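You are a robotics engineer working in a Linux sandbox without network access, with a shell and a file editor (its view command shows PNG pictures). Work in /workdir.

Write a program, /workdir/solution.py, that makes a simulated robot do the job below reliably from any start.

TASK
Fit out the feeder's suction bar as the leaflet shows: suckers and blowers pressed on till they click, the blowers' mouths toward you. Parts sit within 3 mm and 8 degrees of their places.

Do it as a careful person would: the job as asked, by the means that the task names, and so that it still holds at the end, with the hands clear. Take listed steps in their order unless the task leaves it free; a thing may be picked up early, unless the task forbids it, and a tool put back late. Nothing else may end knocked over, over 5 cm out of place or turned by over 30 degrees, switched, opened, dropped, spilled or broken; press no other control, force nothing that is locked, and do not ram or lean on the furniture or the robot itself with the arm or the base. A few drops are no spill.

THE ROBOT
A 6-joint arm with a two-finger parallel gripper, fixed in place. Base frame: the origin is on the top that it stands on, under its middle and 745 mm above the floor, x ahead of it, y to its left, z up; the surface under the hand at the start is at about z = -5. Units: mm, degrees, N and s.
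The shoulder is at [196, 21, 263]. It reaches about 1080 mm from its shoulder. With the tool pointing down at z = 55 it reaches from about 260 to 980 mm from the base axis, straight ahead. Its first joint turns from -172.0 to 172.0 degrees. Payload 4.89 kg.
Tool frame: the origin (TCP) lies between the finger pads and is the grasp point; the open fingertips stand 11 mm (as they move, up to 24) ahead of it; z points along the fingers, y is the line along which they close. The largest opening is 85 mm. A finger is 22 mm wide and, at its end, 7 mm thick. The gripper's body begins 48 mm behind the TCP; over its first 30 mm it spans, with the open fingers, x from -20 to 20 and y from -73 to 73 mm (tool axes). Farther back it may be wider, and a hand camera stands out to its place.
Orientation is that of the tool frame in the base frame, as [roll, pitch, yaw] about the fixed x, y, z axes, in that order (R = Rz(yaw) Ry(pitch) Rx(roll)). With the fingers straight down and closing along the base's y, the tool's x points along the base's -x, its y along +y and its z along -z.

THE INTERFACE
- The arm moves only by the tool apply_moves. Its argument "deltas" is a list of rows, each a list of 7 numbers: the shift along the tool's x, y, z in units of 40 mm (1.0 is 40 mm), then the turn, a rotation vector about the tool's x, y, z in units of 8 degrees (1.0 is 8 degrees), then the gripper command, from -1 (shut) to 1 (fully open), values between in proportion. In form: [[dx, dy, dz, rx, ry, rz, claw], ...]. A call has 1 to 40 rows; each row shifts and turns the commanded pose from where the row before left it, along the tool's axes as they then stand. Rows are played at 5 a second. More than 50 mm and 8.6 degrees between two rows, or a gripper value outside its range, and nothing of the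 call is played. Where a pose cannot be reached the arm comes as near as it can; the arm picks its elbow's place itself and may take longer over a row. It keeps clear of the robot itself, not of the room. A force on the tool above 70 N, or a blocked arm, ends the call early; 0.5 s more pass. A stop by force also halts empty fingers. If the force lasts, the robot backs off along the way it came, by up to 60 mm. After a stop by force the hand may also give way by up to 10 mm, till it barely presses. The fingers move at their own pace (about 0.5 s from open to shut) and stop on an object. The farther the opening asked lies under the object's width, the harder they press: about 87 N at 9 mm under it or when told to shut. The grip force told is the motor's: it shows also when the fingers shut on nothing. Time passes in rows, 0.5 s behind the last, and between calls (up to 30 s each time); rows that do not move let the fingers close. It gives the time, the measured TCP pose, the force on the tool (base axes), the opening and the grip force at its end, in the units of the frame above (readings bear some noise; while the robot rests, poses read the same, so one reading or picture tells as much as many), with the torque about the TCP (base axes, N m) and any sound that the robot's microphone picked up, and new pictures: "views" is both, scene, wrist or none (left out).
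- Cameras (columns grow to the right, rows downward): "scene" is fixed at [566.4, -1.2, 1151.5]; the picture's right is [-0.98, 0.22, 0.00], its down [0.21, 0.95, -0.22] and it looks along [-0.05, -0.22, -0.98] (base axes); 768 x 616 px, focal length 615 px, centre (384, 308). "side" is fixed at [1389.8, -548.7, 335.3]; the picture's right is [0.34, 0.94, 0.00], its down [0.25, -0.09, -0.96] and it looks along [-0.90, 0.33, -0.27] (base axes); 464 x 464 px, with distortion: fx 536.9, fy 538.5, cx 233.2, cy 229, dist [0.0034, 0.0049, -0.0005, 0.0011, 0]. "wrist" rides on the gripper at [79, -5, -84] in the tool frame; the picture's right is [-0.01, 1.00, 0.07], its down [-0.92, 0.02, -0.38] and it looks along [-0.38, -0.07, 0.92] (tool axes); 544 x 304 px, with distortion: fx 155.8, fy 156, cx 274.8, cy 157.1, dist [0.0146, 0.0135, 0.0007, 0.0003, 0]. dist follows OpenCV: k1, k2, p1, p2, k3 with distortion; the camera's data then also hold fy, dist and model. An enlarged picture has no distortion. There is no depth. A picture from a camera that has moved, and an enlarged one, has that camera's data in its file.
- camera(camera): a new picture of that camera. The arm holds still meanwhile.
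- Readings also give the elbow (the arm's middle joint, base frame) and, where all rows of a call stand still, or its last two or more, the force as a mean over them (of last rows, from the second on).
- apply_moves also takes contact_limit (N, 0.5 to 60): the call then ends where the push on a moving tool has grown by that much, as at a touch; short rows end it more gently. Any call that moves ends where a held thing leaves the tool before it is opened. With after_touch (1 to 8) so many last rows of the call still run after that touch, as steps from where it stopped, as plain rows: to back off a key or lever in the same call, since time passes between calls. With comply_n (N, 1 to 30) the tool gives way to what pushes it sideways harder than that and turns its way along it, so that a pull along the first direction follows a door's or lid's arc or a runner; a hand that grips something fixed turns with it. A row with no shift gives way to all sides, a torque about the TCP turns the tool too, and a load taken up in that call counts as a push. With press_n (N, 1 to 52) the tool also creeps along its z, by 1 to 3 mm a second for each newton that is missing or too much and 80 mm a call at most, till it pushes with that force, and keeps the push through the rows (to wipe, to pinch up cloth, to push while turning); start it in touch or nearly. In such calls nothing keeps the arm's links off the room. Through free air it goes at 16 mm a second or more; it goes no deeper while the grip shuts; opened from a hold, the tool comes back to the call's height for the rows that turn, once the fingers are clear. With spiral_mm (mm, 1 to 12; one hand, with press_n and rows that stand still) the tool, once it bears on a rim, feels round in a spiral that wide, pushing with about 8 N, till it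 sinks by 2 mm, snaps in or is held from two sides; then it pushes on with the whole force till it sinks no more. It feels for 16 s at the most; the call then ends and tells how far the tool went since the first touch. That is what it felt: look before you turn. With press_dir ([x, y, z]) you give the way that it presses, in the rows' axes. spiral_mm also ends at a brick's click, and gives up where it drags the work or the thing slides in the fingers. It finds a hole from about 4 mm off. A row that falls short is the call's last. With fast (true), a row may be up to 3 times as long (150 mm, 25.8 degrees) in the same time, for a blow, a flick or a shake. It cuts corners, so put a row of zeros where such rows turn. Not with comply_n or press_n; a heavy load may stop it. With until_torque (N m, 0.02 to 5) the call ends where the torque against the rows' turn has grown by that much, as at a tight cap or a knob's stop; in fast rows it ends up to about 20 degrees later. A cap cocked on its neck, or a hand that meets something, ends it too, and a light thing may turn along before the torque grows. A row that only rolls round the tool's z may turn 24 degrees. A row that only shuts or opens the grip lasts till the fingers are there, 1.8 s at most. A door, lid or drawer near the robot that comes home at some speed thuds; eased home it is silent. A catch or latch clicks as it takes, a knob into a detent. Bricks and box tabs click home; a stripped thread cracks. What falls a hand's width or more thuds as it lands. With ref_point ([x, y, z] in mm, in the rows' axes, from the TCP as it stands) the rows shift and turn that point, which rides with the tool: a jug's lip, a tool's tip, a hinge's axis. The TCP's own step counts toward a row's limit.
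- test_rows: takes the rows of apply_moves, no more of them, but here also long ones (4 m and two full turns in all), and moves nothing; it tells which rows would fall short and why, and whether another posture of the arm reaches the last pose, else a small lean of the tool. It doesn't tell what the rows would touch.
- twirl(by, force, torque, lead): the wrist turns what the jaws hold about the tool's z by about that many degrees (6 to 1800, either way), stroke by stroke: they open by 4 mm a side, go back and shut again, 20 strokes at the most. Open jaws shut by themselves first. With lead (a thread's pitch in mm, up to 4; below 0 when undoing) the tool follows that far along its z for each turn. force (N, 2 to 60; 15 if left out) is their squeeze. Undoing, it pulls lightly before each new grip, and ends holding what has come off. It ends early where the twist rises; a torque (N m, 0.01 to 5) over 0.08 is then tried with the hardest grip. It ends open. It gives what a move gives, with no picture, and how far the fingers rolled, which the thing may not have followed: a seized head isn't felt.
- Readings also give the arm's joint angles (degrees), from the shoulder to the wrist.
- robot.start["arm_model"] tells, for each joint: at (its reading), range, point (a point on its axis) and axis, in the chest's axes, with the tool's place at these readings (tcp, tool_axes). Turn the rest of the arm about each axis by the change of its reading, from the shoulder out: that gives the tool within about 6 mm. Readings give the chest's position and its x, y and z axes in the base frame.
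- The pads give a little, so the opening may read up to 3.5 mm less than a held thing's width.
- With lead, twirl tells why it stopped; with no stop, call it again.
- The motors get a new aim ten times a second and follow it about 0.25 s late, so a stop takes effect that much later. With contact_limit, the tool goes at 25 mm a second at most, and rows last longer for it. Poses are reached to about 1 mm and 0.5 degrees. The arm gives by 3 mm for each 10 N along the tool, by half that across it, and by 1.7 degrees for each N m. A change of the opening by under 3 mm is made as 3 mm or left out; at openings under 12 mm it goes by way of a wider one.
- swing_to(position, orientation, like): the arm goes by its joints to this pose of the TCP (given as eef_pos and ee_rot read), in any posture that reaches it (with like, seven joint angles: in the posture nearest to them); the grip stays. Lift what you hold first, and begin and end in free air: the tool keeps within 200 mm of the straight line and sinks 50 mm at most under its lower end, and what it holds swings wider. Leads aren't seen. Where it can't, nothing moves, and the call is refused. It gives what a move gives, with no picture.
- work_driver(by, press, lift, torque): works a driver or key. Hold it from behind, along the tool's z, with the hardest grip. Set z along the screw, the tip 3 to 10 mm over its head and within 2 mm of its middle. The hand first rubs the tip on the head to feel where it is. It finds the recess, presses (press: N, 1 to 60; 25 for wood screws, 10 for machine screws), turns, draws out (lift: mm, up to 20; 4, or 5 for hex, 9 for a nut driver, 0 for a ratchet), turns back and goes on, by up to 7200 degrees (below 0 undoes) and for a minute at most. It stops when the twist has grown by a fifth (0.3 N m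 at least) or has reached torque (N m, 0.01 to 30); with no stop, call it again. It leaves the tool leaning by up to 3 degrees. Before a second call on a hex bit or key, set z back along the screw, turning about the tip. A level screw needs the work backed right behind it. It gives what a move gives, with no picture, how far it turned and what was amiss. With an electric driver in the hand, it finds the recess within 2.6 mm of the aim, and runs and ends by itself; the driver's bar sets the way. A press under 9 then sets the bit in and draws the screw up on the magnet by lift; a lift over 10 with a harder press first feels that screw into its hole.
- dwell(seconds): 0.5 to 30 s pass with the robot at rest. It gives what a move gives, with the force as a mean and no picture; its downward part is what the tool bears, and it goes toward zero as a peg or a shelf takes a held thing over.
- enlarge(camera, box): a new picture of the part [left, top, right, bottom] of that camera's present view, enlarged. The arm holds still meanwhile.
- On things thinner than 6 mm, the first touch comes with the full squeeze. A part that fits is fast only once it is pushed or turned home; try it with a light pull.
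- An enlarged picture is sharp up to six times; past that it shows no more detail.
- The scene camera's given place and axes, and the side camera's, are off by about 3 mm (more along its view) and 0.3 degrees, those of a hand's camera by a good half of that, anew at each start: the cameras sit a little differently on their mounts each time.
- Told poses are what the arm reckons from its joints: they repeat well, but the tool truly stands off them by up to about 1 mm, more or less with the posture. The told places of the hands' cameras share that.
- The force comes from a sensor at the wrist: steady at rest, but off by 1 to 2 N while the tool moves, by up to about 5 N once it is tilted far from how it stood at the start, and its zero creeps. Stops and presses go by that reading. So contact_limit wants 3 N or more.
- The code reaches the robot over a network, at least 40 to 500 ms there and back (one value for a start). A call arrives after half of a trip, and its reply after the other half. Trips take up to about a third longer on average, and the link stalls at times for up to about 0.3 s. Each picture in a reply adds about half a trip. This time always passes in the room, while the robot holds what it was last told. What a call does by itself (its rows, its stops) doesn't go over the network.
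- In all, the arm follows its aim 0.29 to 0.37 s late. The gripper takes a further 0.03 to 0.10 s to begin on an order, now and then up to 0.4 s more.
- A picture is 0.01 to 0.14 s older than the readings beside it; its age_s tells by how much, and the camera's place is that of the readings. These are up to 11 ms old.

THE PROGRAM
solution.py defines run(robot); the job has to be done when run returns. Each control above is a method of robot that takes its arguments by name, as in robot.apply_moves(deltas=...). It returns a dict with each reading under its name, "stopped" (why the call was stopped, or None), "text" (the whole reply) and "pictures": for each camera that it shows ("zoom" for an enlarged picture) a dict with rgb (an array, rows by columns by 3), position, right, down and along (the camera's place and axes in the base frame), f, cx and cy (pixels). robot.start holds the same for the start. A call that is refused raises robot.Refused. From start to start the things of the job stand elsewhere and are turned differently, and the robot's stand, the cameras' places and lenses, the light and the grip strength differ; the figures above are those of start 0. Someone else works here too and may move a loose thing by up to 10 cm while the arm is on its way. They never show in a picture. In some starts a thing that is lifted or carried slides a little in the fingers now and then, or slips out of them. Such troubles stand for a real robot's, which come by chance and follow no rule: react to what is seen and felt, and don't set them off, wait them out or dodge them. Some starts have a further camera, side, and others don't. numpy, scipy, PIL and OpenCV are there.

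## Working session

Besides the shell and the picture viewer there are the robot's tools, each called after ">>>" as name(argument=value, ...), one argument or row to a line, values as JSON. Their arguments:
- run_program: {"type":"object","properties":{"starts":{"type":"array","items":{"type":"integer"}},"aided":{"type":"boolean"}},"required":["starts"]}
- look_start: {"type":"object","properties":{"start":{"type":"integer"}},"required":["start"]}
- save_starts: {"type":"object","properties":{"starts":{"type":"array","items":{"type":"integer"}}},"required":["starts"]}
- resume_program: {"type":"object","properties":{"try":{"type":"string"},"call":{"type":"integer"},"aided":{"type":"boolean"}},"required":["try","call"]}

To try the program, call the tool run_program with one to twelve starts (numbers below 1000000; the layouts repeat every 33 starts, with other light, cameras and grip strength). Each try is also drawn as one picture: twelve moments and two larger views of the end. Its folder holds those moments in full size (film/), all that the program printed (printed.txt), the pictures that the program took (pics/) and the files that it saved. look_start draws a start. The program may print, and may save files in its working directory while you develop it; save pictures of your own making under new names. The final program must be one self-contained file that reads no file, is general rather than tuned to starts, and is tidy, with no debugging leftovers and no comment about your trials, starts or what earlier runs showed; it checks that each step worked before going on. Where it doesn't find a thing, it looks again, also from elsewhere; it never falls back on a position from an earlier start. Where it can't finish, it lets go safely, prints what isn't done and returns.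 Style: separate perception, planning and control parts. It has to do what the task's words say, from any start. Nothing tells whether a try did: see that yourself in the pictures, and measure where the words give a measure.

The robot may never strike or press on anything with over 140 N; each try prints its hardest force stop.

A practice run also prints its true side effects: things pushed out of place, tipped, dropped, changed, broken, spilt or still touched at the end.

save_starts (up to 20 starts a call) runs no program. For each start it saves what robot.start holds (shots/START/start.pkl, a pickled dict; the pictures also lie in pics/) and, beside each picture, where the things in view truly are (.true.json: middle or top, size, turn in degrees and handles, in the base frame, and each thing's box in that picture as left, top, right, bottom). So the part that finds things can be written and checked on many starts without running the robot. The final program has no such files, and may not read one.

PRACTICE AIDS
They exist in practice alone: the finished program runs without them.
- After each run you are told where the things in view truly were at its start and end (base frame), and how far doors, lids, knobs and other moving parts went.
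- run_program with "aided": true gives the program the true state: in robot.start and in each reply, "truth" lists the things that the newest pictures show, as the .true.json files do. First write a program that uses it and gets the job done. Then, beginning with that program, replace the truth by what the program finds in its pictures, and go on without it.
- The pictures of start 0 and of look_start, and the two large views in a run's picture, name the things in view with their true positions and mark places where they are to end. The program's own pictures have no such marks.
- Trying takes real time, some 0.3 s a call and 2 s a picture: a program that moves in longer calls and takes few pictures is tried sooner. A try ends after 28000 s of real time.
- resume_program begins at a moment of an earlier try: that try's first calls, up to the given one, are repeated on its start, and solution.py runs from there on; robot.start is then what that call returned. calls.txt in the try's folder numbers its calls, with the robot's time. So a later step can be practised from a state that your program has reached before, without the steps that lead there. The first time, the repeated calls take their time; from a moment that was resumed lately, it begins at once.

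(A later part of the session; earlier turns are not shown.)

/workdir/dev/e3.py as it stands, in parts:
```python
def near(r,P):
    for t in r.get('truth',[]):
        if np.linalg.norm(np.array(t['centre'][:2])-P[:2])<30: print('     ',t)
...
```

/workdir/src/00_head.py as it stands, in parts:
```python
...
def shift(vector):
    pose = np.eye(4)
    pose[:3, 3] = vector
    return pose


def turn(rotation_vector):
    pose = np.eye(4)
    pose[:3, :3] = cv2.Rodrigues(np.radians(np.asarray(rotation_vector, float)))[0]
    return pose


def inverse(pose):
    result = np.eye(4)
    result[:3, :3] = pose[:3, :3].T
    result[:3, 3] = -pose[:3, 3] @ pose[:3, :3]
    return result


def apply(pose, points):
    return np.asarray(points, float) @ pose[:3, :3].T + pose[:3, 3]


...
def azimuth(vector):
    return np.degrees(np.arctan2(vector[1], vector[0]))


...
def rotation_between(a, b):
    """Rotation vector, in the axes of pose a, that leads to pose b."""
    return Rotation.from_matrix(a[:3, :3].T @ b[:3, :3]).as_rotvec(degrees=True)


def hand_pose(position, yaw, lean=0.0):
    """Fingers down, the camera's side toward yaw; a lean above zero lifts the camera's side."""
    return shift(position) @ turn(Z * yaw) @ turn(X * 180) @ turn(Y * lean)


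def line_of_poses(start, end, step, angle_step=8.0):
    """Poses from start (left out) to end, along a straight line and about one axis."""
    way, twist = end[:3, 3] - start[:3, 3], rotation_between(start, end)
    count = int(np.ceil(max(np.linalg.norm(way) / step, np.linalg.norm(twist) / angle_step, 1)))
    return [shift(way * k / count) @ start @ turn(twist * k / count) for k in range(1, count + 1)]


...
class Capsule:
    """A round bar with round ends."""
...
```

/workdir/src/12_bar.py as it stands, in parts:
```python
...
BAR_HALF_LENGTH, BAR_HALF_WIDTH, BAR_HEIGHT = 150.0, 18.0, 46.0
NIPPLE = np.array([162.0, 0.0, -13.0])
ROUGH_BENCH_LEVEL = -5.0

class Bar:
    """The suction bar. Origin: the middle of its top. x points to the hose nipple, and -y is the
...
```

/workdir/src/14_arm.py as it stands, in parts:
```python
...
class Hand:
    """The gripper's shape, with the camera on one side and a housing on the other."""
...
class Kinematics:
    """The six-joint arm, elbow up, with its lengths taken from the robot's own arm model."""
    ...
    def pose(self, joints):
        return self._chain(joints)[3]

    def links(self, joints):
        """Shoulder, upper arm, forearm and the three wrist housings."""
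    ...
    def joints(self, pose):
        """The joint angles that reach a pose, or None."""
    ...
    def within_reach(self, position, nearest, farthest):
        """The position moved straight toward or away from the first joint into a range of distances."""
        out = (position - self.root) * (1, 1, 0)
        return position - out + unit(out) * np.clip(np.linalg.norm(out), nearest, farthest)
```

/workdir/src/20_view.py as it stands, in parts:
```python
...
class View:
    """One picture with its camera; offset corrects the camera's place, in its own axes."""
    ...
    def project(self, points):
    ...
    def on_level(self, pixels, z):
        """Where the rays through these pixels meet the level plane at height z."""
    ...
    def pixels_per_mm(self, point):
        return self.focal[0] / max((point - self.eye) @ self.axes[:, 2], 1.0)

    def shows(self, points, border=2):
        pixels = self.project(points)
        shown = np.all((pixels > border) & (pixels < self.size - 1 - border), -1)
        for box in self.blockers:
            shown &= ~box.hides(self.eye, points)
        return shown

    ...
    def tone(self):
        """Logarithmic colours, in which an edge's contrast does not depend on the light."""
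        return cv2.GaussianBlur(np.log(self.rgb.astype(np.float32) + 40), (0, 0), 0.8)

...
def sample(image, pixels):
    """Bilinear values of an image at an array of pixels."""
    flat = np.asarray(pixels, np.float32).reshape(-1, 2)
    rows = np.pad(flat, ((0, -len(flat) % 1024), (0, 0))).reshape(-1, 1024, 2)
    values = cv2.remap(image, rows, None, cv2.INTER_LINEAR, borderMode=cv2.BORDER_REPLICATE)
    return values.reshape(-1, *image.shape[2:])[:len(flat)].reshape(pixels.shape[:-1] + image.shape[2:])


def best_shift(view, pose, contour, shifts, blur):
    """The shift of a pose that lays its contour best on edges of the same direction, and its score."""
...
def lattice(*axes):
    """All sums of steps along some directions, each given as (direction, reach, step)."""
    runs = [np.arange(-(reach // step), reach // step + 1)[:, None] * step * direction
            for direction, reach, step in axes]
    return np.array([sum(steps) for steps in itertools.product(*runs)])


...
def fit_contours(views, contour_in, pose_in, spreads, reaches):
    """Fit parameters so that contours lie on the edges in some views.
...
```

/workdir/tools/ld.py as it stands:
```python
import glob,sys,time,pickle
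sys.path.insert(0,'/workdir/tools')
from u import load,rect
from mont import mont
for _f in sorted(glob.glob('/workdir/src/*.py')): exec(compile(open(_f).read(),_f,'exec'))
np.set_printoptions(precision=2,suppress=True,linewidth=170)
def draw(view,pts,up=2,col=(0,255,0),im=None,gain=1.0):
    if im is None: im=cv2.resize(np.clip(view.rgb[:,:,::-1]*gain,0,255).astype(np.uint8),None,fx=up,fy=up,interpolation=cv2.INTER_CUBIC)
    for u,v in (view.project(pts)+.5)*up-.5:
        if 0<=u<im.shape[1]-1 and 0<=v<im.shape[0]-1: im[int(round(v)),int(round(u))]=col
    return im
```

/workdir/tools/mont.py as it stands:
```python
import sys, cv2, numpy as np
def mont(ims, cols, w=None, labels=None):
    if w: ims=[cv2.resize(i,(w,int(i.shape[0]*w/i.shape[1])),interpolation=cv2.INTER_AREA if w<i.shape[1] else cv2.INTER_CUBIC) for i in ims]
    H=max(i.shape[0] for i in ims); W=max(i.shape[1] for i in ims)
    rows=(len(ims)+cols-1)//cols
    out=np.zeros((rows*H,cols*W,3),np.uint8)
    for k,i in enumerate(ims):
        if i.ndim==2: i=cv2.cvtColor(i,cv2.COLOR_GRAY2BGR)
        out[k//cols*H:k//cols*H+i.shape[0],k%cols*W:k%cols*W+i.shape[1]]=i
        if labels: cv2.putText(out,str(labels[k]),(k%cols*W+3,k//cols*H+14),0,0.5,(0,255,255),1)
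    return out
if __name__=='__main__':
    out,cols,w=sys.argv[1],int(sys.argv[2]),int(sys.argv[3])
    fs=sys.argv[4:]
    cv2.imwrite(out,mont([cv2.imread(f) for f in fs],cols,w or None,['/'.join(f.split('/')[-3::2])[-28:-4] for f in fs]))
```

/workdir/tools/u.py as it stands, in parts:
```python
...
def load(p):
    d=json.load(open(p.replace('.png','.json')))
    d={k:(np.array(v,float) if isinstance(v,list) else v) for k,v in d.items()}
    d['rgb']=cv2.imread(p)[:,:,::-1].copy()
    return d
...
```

View /tmp/m1.png

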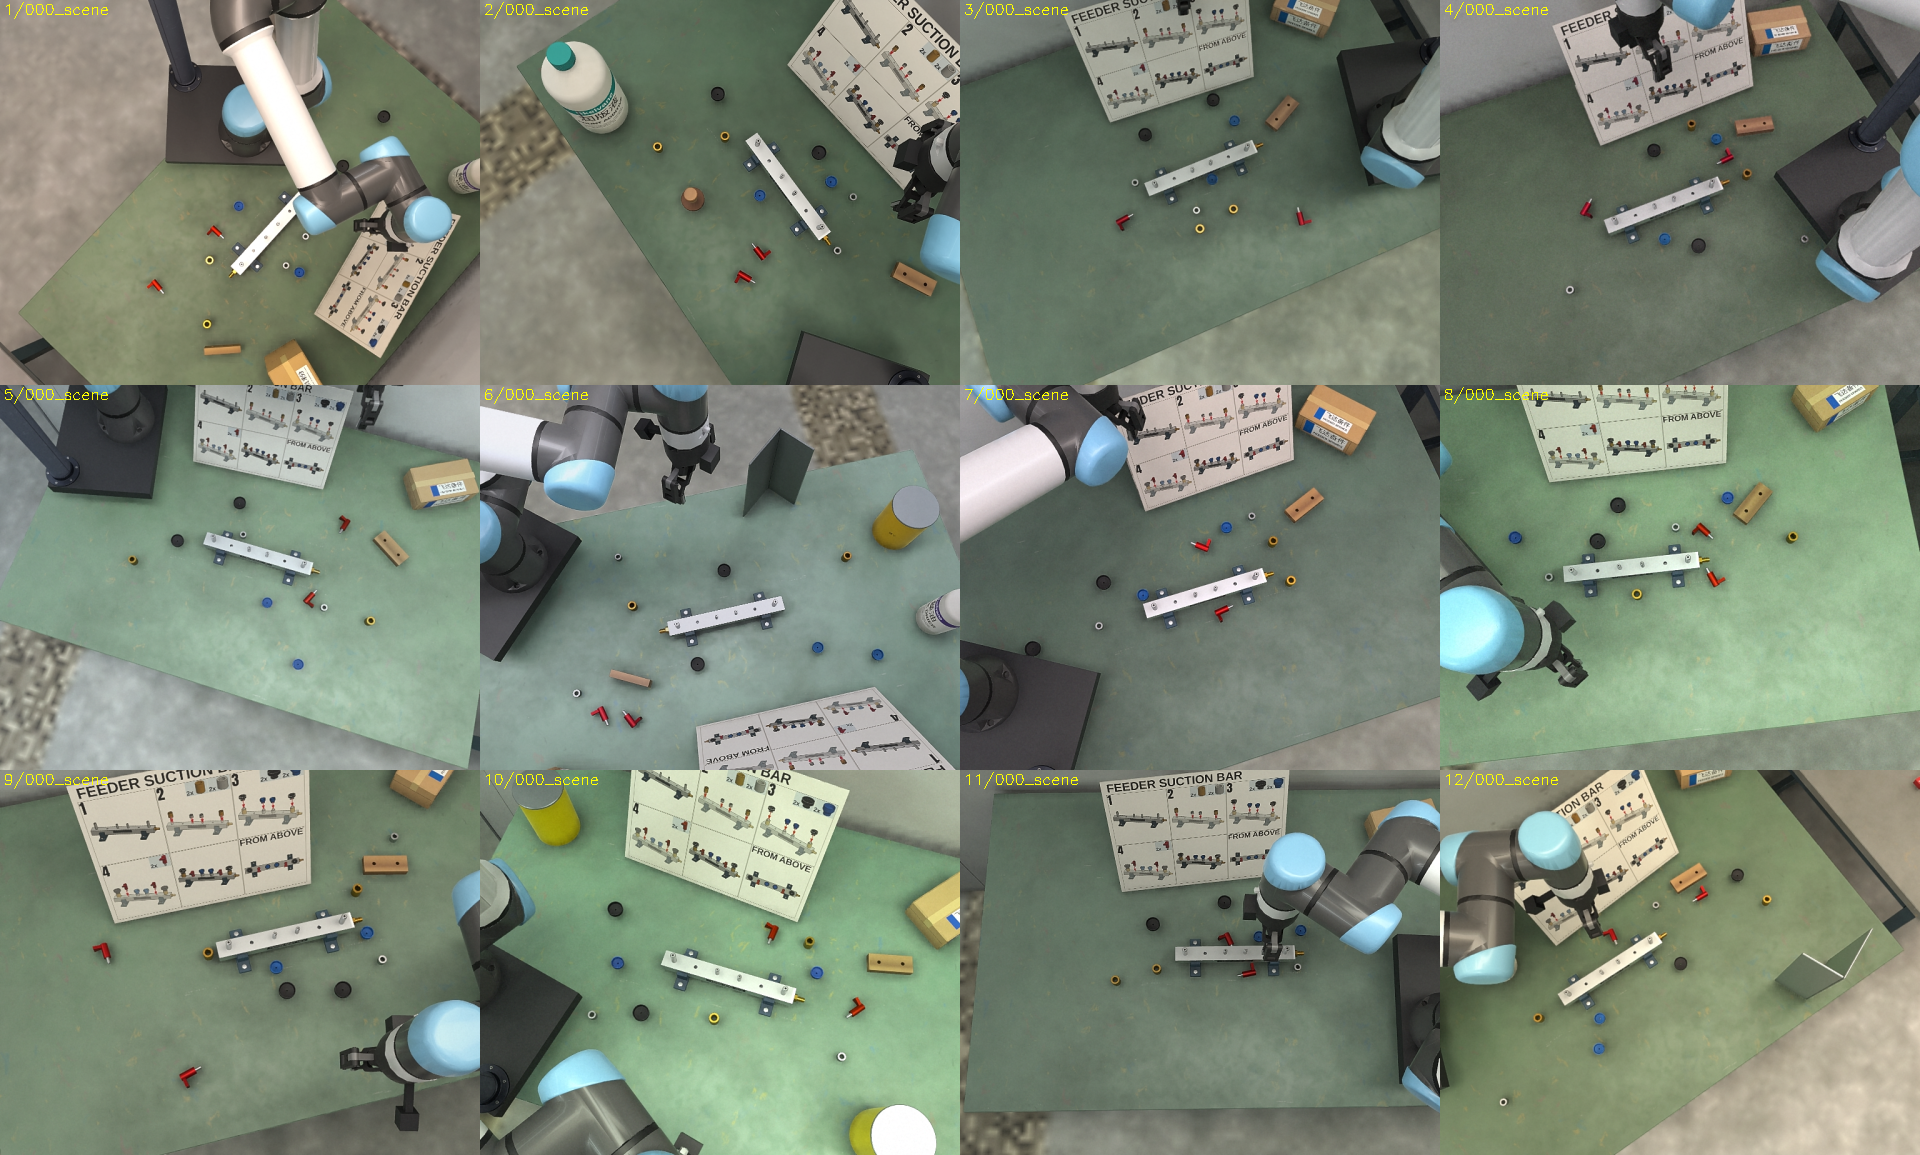

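```bash
cd /workdir && cat > src/22_findbar.py <<'E'
def spot_bar(view, around):
    """The likeliest bright strip of the bar's size near a point: its contrast and a rough bar."""
    cell, reach = 3.0, 150
    run = np.arange(-reach, reach + 1) * cell
    grid = np.dstack([*np.meshgrid(run, run), np.zeros((len(run), len(run)))])
    brightness = view.tone.min(2)
    best = (-np.inf, None)
    for yaw in range(0, 180, 3):
        frame = shift((*around[:2], ROUGH_BENCH_LEVEL + BAR_HEIGHT * USUAL_SCALE)) @ turn(Z * yaw)
        flat = sample(brightness, view.project(apply(frame, grid)))
        strips, spots = cv2.blur(flat, (19, 3)), cv2.blur(flat, (3, 7))

        def at(image, x, y):
            return np.roll(image, (-round(y / cell), -round(x / cell)), (0, 1))

        sides = [np.minimum(at(strips, x, 10), at(strips, x, -10)) - np.maximum(at(strips, x, 27), at(strips, x, -27))
                 for x in (-114, -57, 0, 57, 114)]
        ends = [at(spots, 136 * end, 0) - at(spots, 157 * end, 0) for end in (1, -1)]
        contrast = np.mean(np.minimum(sides + ends, 0.5), 0)[50:-50, 50:-50]
        if contrast.max() > best[0]:
            place = grid[50:-50, 50:-50].reshape(-1, 3)[cv2.blur(contrast, (3, 3)).argmax()]
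            best = (contrast.max(), Bar(frame @ shift(place), USUAL_SCALE))
    return best


def shown_bar_contour(frame, view, near=None):
    contour = Bar.contour()
    if near is not None:
        contour = contour[np.abs(contour[:, 0] - near.x) < 60]
    return contour[view.shows(apply(frame, contour[:, :3]))]


def outline_bar(view, bar):
    """Lay a rough bar on its edges in one view, at the height that it is taken to have."""
    shifts = lattice((X, 14, 2), (Y, 14, 2))
    trials = []
    for yaw, scale in itertools.product((-3, -1.5, 0, 1.5, 3), (0.92, 0.95, 0.98, 1.01, 1.04)):
        trial = Bar(bar.pose @ turn(Z * yaw), scale)
        offset, score = best_shift(view, trial.frame, Bar.contour(), shifts, 1.5)
        trials.append((score, Bar(shift(offset) @ trial.pose, scale)))
    bar = max(trials, key=lambda trial: trial[0])[1]

    def moved(values):
        return Bar(bar.pose @ shift((*values[:2], 0)) @ turn(Z * values[2]), bar.scale + values[3])

    values, support = fit_contours([view], shown_bar_contour, lambda values, _: moved(values).frame,
                                   (5, 5, 2, 0.03), (3, 1.5))
    return moved(values), support


E
sed -i 's/^ROUGH_BENCH_LEVEL = -5.0/ROUGH_BENCH_LEVEL, USUAL_SCALE = -5.0, 0.97/' src/12_bar.py
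cat > /tmp/t1.py <<'E'
exec(open('tools/ld.py').read())
ims=[];bars={}
for i in range(20):
    s=pickle.load(open(f'shots/{i}/start.pkl','rb'))
    v=View(s['pictures']['scene'])
    A=v.on_level(v.centre,ROUGH_BENCH_LEVEL)
    t=time.time();c,b=spot_bar(v,A);t1=time.time()-t
    b2,sup=outline_bar(v,b)
    bars[i]=(b2.pose,b2.scale)
    print(i,'%.2f'%c,b2.centre,'%.1f'%azimuth(b2.pose[:3,0]),'s %.3f sup %.2f'%(b2.scale,sup),'aim off',np.linalg.norm((A-b2.centre)[:2]).round(),'%.1fs'%t1, s['eef_pos'], v.eye)
    im=draw(v,apply(b2.frame,Bar.contour()[:,:3]),up=1,col=(0,0,255))
    u=v.project(b2.centre).astype(int); ims.append(im[max(u[1]-120,0):u[1]+120,max(u[0]-120,0):u[0]+120])
pickle.dump(bars,open('/tmp/bars.pkl','wb'))
cv2.imwrite('/tmp/m.png',mont(ims,7,200,list(range(20))))
E
python3 /tmp/t1.py
```

```text
0 0.50 [ 530.6  -249.35   39.62] 0.8 s 0.990 sup 0.78 aim off 23.0 0.3s [274.1, -504.4, 303.0] [ 566.4   -1.2 1151.5]
1 0.45 [327.6   70.31  39.62] 138.7 s 1.005 sup 0.70 aim off 143.0 0.3s [328.6, 303.6, 341.9] [ 389.2  -17.5 1511.8]
2 0.50 [ 266.98 -517.45   39.62] 143.6 s 0.966 sup 0.97 aim off 159.0 0.3s [127.3, -517.7, 371.4] [ 365.5 -310.7 1038.3]
3 0.50 [543.51  11.03  39.62] 13.6 s 0.988 sup 0.84 aim off 55.0 0.3s [537.7, -298.1, 284.8] [588.7 271.  986. ]
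4 0.50 [ 399.29 -311.27   39.62] 169.0 s 0.984 sup 0.84 aim off 60.0 0.3s [324.0, -475.9, 353.1] [ 555.    -5.8 1041.7]
5 0.45 [ 449.31 -334.37   39.62] 167.5 s 0.990 sup 0.84 aim off 73.0 0.3s [640.8, -77.3, 320.0] [ 425.8 -653.  1054.8]
6 0.47 [566.77 138.83  39.62] 41.3 s 0.984 sup 0.92 aim off 114.0 0.3s [413.6, 275.3, 370.2] [ 656.3  -61.  1086.5]
7 0.50 [ 375.36 -387.65   39.62] 120.2 s 0.944 sup 0.97 aim off 49.0 0.3s [570.8, -159.2, 315.5] [ 149.1 -427.5 1080.6]
8 0.49 [ 374.75 -354.57   39.62] 143.0 s 0.973 sup 0.97 aim off 105.0 0.3s [192.4, -433.0, 319.8] [ 305.7 -579.5 1010.9]
9 0.48 [140.18 544.03  39.62] 104.2 s 0.979 sup 0.99 aim off 107.0 0.3s [-150.6, 416.0, 261.7] [-233.3  634.7 1088.6]
10 0.46 [ 341.3  -443.92   39.62] 101.9 s 0.992 sup 0.96 aim off 51.0 0.3s [-16.5, -560.1, 273.8] [  59.5 -580.7 1031.1]
11 0.45 [ 529.04 -178.24   39.62] 3.7 s 0.986 sup 0.90 aim off 88.0 0.3s [488.7, -123.8, 374.5] [ 597.3  185.1 1294.7]
12 0.50 [575.45 -76.4   39.62] 13.5 s 0.930 sup 0.86 aim off 170.0 0.3s [584.3, -6.8, 261.1] [ 649.4 -357.7 1101.8]
13 0.50 [ 226.19 -480.59   39.62] 139.9 s 0.932 sup 0.82 aim off 155.0 0.3s [490.8, -227.4, 275.2] [ 294.2 -245.9 1143.6]
14 0.49 [536.89 206.5   39.62] 43.4 s 1.001 sup 0.90 aim off 85.0 0.3s [433.0, 303.0, 337.8] [ 531.9  472.4 1054. ]
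15 0.49 [ 567.52 -150.6    39.62] 145.5 s 0.929 sup 0.99 aim off 45.0 0.3s [361.5, -531.7, 275.6] [ 243.7 -370.2 1098.6]
16 0.18 [135.12 658.06  39.62] 97.2 s 0.956 sup 0.19 aim off 289.0 0.3s [228.1, 504.2, 263.6] [ 498.9  811.7 1364.8]
17 0.47 [ 506.38 -268.27   39.62] 177.0 s 0.937 sup 0.93 aim off 63.0 0.3s [240.8, -452.8, 344.9] [456.9  99.1 951.4]
18 0.39 [562.07  59.89  39.62] 31.4 s 0.925 sup 0.96 aim off 53.0 0.3s [533.2, -5.7, 290.3] [ 289.3  339.3 1064.5]
19 0.50 [ 543.51 -176.96   39.62] 6.9 s 0.988 sup 0.82 aim off 175.0 0.3s [407.6, -470.3, 270.6] [ 530.8   95.  1039.9]
```

View /tmp/m.png

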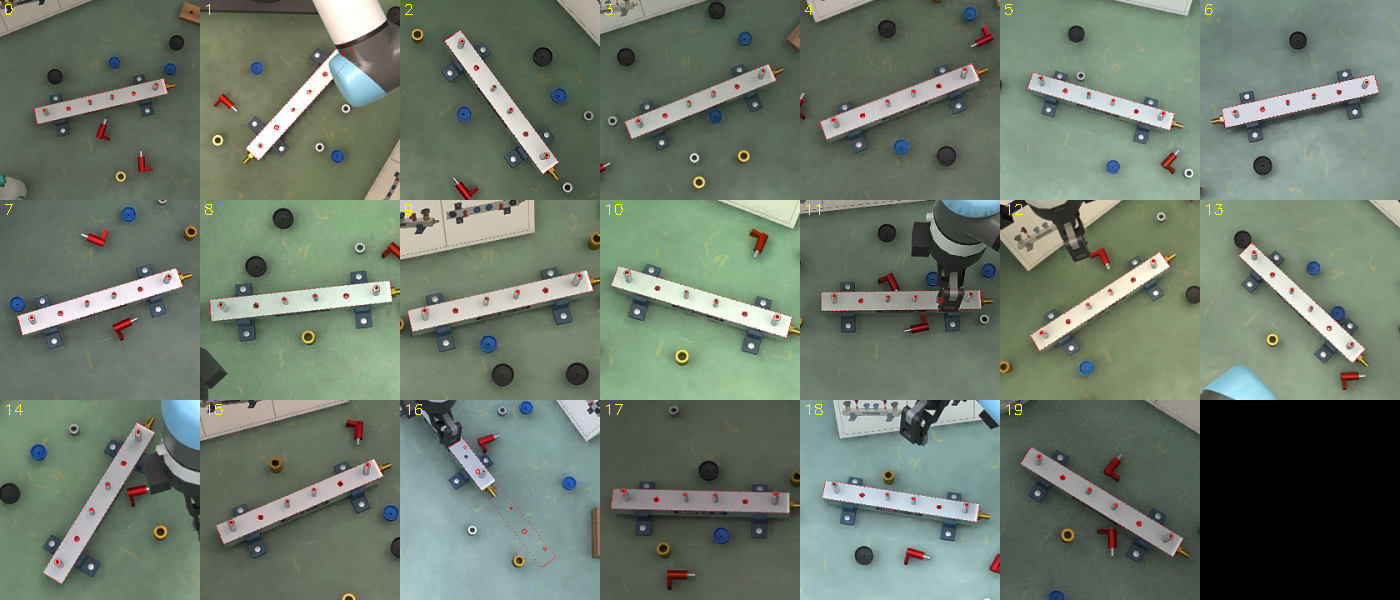

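```bash
cd /workdir && cat > src/40_arm.py <<'E'
# ======================================================================================
# Control
# ======================================================================================


class Setback(Exception):
    """A step did not work out."""


class Arm:
    """Moves the hand and keeps the latest readings."""
    SHIFT_UNIT, TURN_UNIT, MOST_ROWS = 40.0, 8.0, 40

    def __init__(self, robot):
        self.robot = robot
        self.kinematics = Kinematics(robot.start)
        self.asked_opening = FULL_OPENING
        self.clicks = 0
        self._read(robot.start)
        picture = robot.start["pictures"]["wrist"]
        camera = shift(picture["position"])
        camera[:3, :3] = View(picture).axes
        self.hand = Hand(inverse(self.pose) @ camera)

    def _read(self, reply):
        self.pose = shift(reply["eef_pos"])
        self.pose[:3, :3] = Rotation.from_euler("xyz", reply["ee_rot"], degrees=True).as_matrix()
        self.position = self.pose[:3, 3]
        self.joints = np.array(reply["joint angles"], float)[Kinematics.MOVING]
        self.force = np.array(reply.get("mean force", reply["wrist_force"]), float)
        self.opening, self.stopped = reply["opening"], reply["stopped"]
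        sounds = [line for line in reply["text"].splitlines() if line.startswith("heard")]
        self.clicks += any(word in line for line in sounds for word in ("snap", "click"))

    def follow(self, poses, rest=0, **options):
        """Go through these poses, then rest for some rows. Returns whether nothing stopped the arm."""
        rows = [np.r_[apply(inverse(a), b[:3, 3]) / self.SHIFT_UNIT, rotation_between(a, b) / self.TURN_UNIT]
                for a, b in zip([self.pose] + poses, poses)] + [np.zeros(6)] * rest
        rows = np.c_[rows, np.full(len(rows), 2 * self.asked_opening / FULL_OPENING - 1)].tolist()
        for first in range(0, len(rows), self.MOST_ROWS):
            self._read(self.robot.apply_moves(deltas=rows[first:first + self.MOST_ROWS], **options))
            if self.stopped:
                return False
        return True

    def line(self, goal, step=25.0, **options):
        return self.follow(line_of_poses(self.pose, goal, step), **options)

    def nudge(self, way, step=25.0, **options):
        return self.line(shift(way) @ self.pose, step, **options)

    def settle(self, goal, tolerance=0.3):
        """Take out what the joints' friction leaves between the hand and a nearby goal."""
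        for _ in range(4):
            if np.linalg.norm(goal[:3, 3] - self.position) < tolerance:
                break
            if not self.line(goal):
                return False
        return True

    def rest(self):
        """Stand still for a moment; returns the mean force."""
        self.follow([], rest=3)
        return self.force

    def set_opening(self, opening):
        opening = float(np.clip(opening, 0, FULL_OPENING))
        if opening != self.asked_opening:
            self.asked_opening = opening
            self.follow([], rest=3)

    def is_holding(self, part):
        """Whether the fingers stand on a rigid part. Soft rubber lets them shut as far as asked."""
        return part.kind.soft or abs(self.opening - part.width) < 3


class Cameras:
    """Takes pictures and applies the corrections found for the cameras' places."""

    def __init__(self, robot, arm):
        self.robot, self.arm = robot, arm
        self.offsets = {"scene": np.zeros(3), "wrist": np.zeros(3)}

    def _view(self, camera, picture):
        blockers = Hand.blockers(self.arm.pose, self.arm.opening)
        if camera == "scene":
            blockers += self.arm.kinematics.links(self.arm.joints)
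            blockers.append(Capsule(apply(self.arm.pose, -Z * 120), apply(self.arm.pose, self.arm.hand.eye), 50))
        return View(picture, self.offsets[camera], blockers)

    def present(self, camera):
        """The camera's geometry as it stands now, without a new picture."""
        picture = dict(self.robot.start["pictures"][camera])
        if camera == "wrist":
            pose = self.arm.pose @ self.arm.hand.camera_pose
            picture.update(zip(("right", "down", "along", "position"), pose[:3].T))
        return self._view(camera, picture)

    def look(self, camera):
        return self._view(camera, self.robot.camera(camera=camera)["pictures"][camera])

    def zoom(self, camera, point, radius):
        """An enlarged view that takes in a radius around a point, as far as the camera sees it."""
        view = self.present(camera)
        half = view.size * min(radius * view.pixels_per_mm(point) / view.size.min(), 0.5)
        middle = np.clip(view.project(point) + 0.5, half, view.size - half)
        reply = self.robot.enlarge(camera=camera, box=np.r_[middle - half, middle + half].tolist())
        return self._view(camera, reply["pictures"]["zoom"])


E
cat > dev/e4.py <<'E'
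import pickle
np.set_printoptions(precision=2,suppress=True,linewidth=170)
def jmove(arm,goal):
    k=arm.kinematics; q1=k.joints(goal)
    if q1 is None: print('unreachable'); return False
    q0=arm.joints
    for n in range(1,200):
        ps=[k.pose(q0+(q1-q0)*t/n) for t in range(1,n+1)]; ps[-1]=goal
        if all(np.linalg.norm(a[:3,3]-b[:3,3])<45 and np.linalg.norm(rotation_between(a,b))<8.2 for a,b in zip([arm.pose]+ps,ps)): break
    ok=arm.follow(ps)
    print('moved',arm.position,arm.position-goal[:3,3],rotation_between(arm.pose,goal),arm.joints,arm.stopped, 'minz',min(p[2,3] for p in ps))
    return ok
def run(robot):
    arm=Arm(robot); cam=Cameras(robot,arm); k=arm.kinematics
    arm.asked_opening=30
    arm.nudge(Z*(400-arm.position[2]),40)
    v=cam.look('scene'); A=v.on_level(v.centre,ROUGH_BENCH_LEVEL)
    def station(p):
        p=k.within_reach(np.array([p[0],p[1],400.]),380,720)
        return hand_pose(p,azimuth(k.root-p))
    bar,sup=outline_bar(v,spot_bar(v,A)[1]); print('scene',bar.centre,bar.scale,sup)
    jmove(arm,station(A))
    log=[]
    def both():
        vs=cam.look('scene'),cam.look('wrist'); log.append((arm.pose,arm.joints,arm.opening)); return vs
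    _,w=both()
    c,b=spot_bar(w,A); z=cam.zoom('wrist',b.centre,180); b2,sup2=outline_bar(z,b); print('wrist',c,b2.centre,b2.scale,sup2)
    if sup<0.6: bar=b2
    for x,y in((280,0),(0,200),(-280,0),(0,-200)):
        jmove(arm,station(apply(bar.pose,(x,y,0)))); both()
    jmove(arm,station(bar.centre))
    by=azimuth(bar.pose[:3,0]); cal=[]
    for x,yaw in((-80,90),(80,90),(80,-90),(-80,-90)):
        for d in(0,15,-15):
            g=hand_pose(apply(bar.pose,(x,0,115)),by+yaw+d)
            if k.joints(g) is not None: break
        jmove(arm,g); cam.zoom('wrist',bar.centre,95); cal.append((arm.pose,arm.joints,arm.opening))
    arm.asked_opening=0
    g=arm.pose.copy(); g[:3,3]=bar.centre+Z*115; arm.line(g)
    g[:3,3]=bar.centre+Z*48; arm.line(g); f0=arm.rest()
    arm.nudge(-Z*45,1.5,contact_limit=4); print('touch',arm.position,arm.force-f0,arm.stopped, arm.opening)
    for i in range(3):
        arm.nudge(-Z*1.0,rest=3); print('   ',arm.position,arm.force-f0)
    top=arm.position[2]-24
    arm.nudge(Z*90)
    pickle.dump(dict(log=log,cal=cal,bar=(bar.pose,bar.scale),top=top),open('data.pkl','wb'))
E
cat src/*.py dev/e4.py > solution.py
```

```text
(no output)
```

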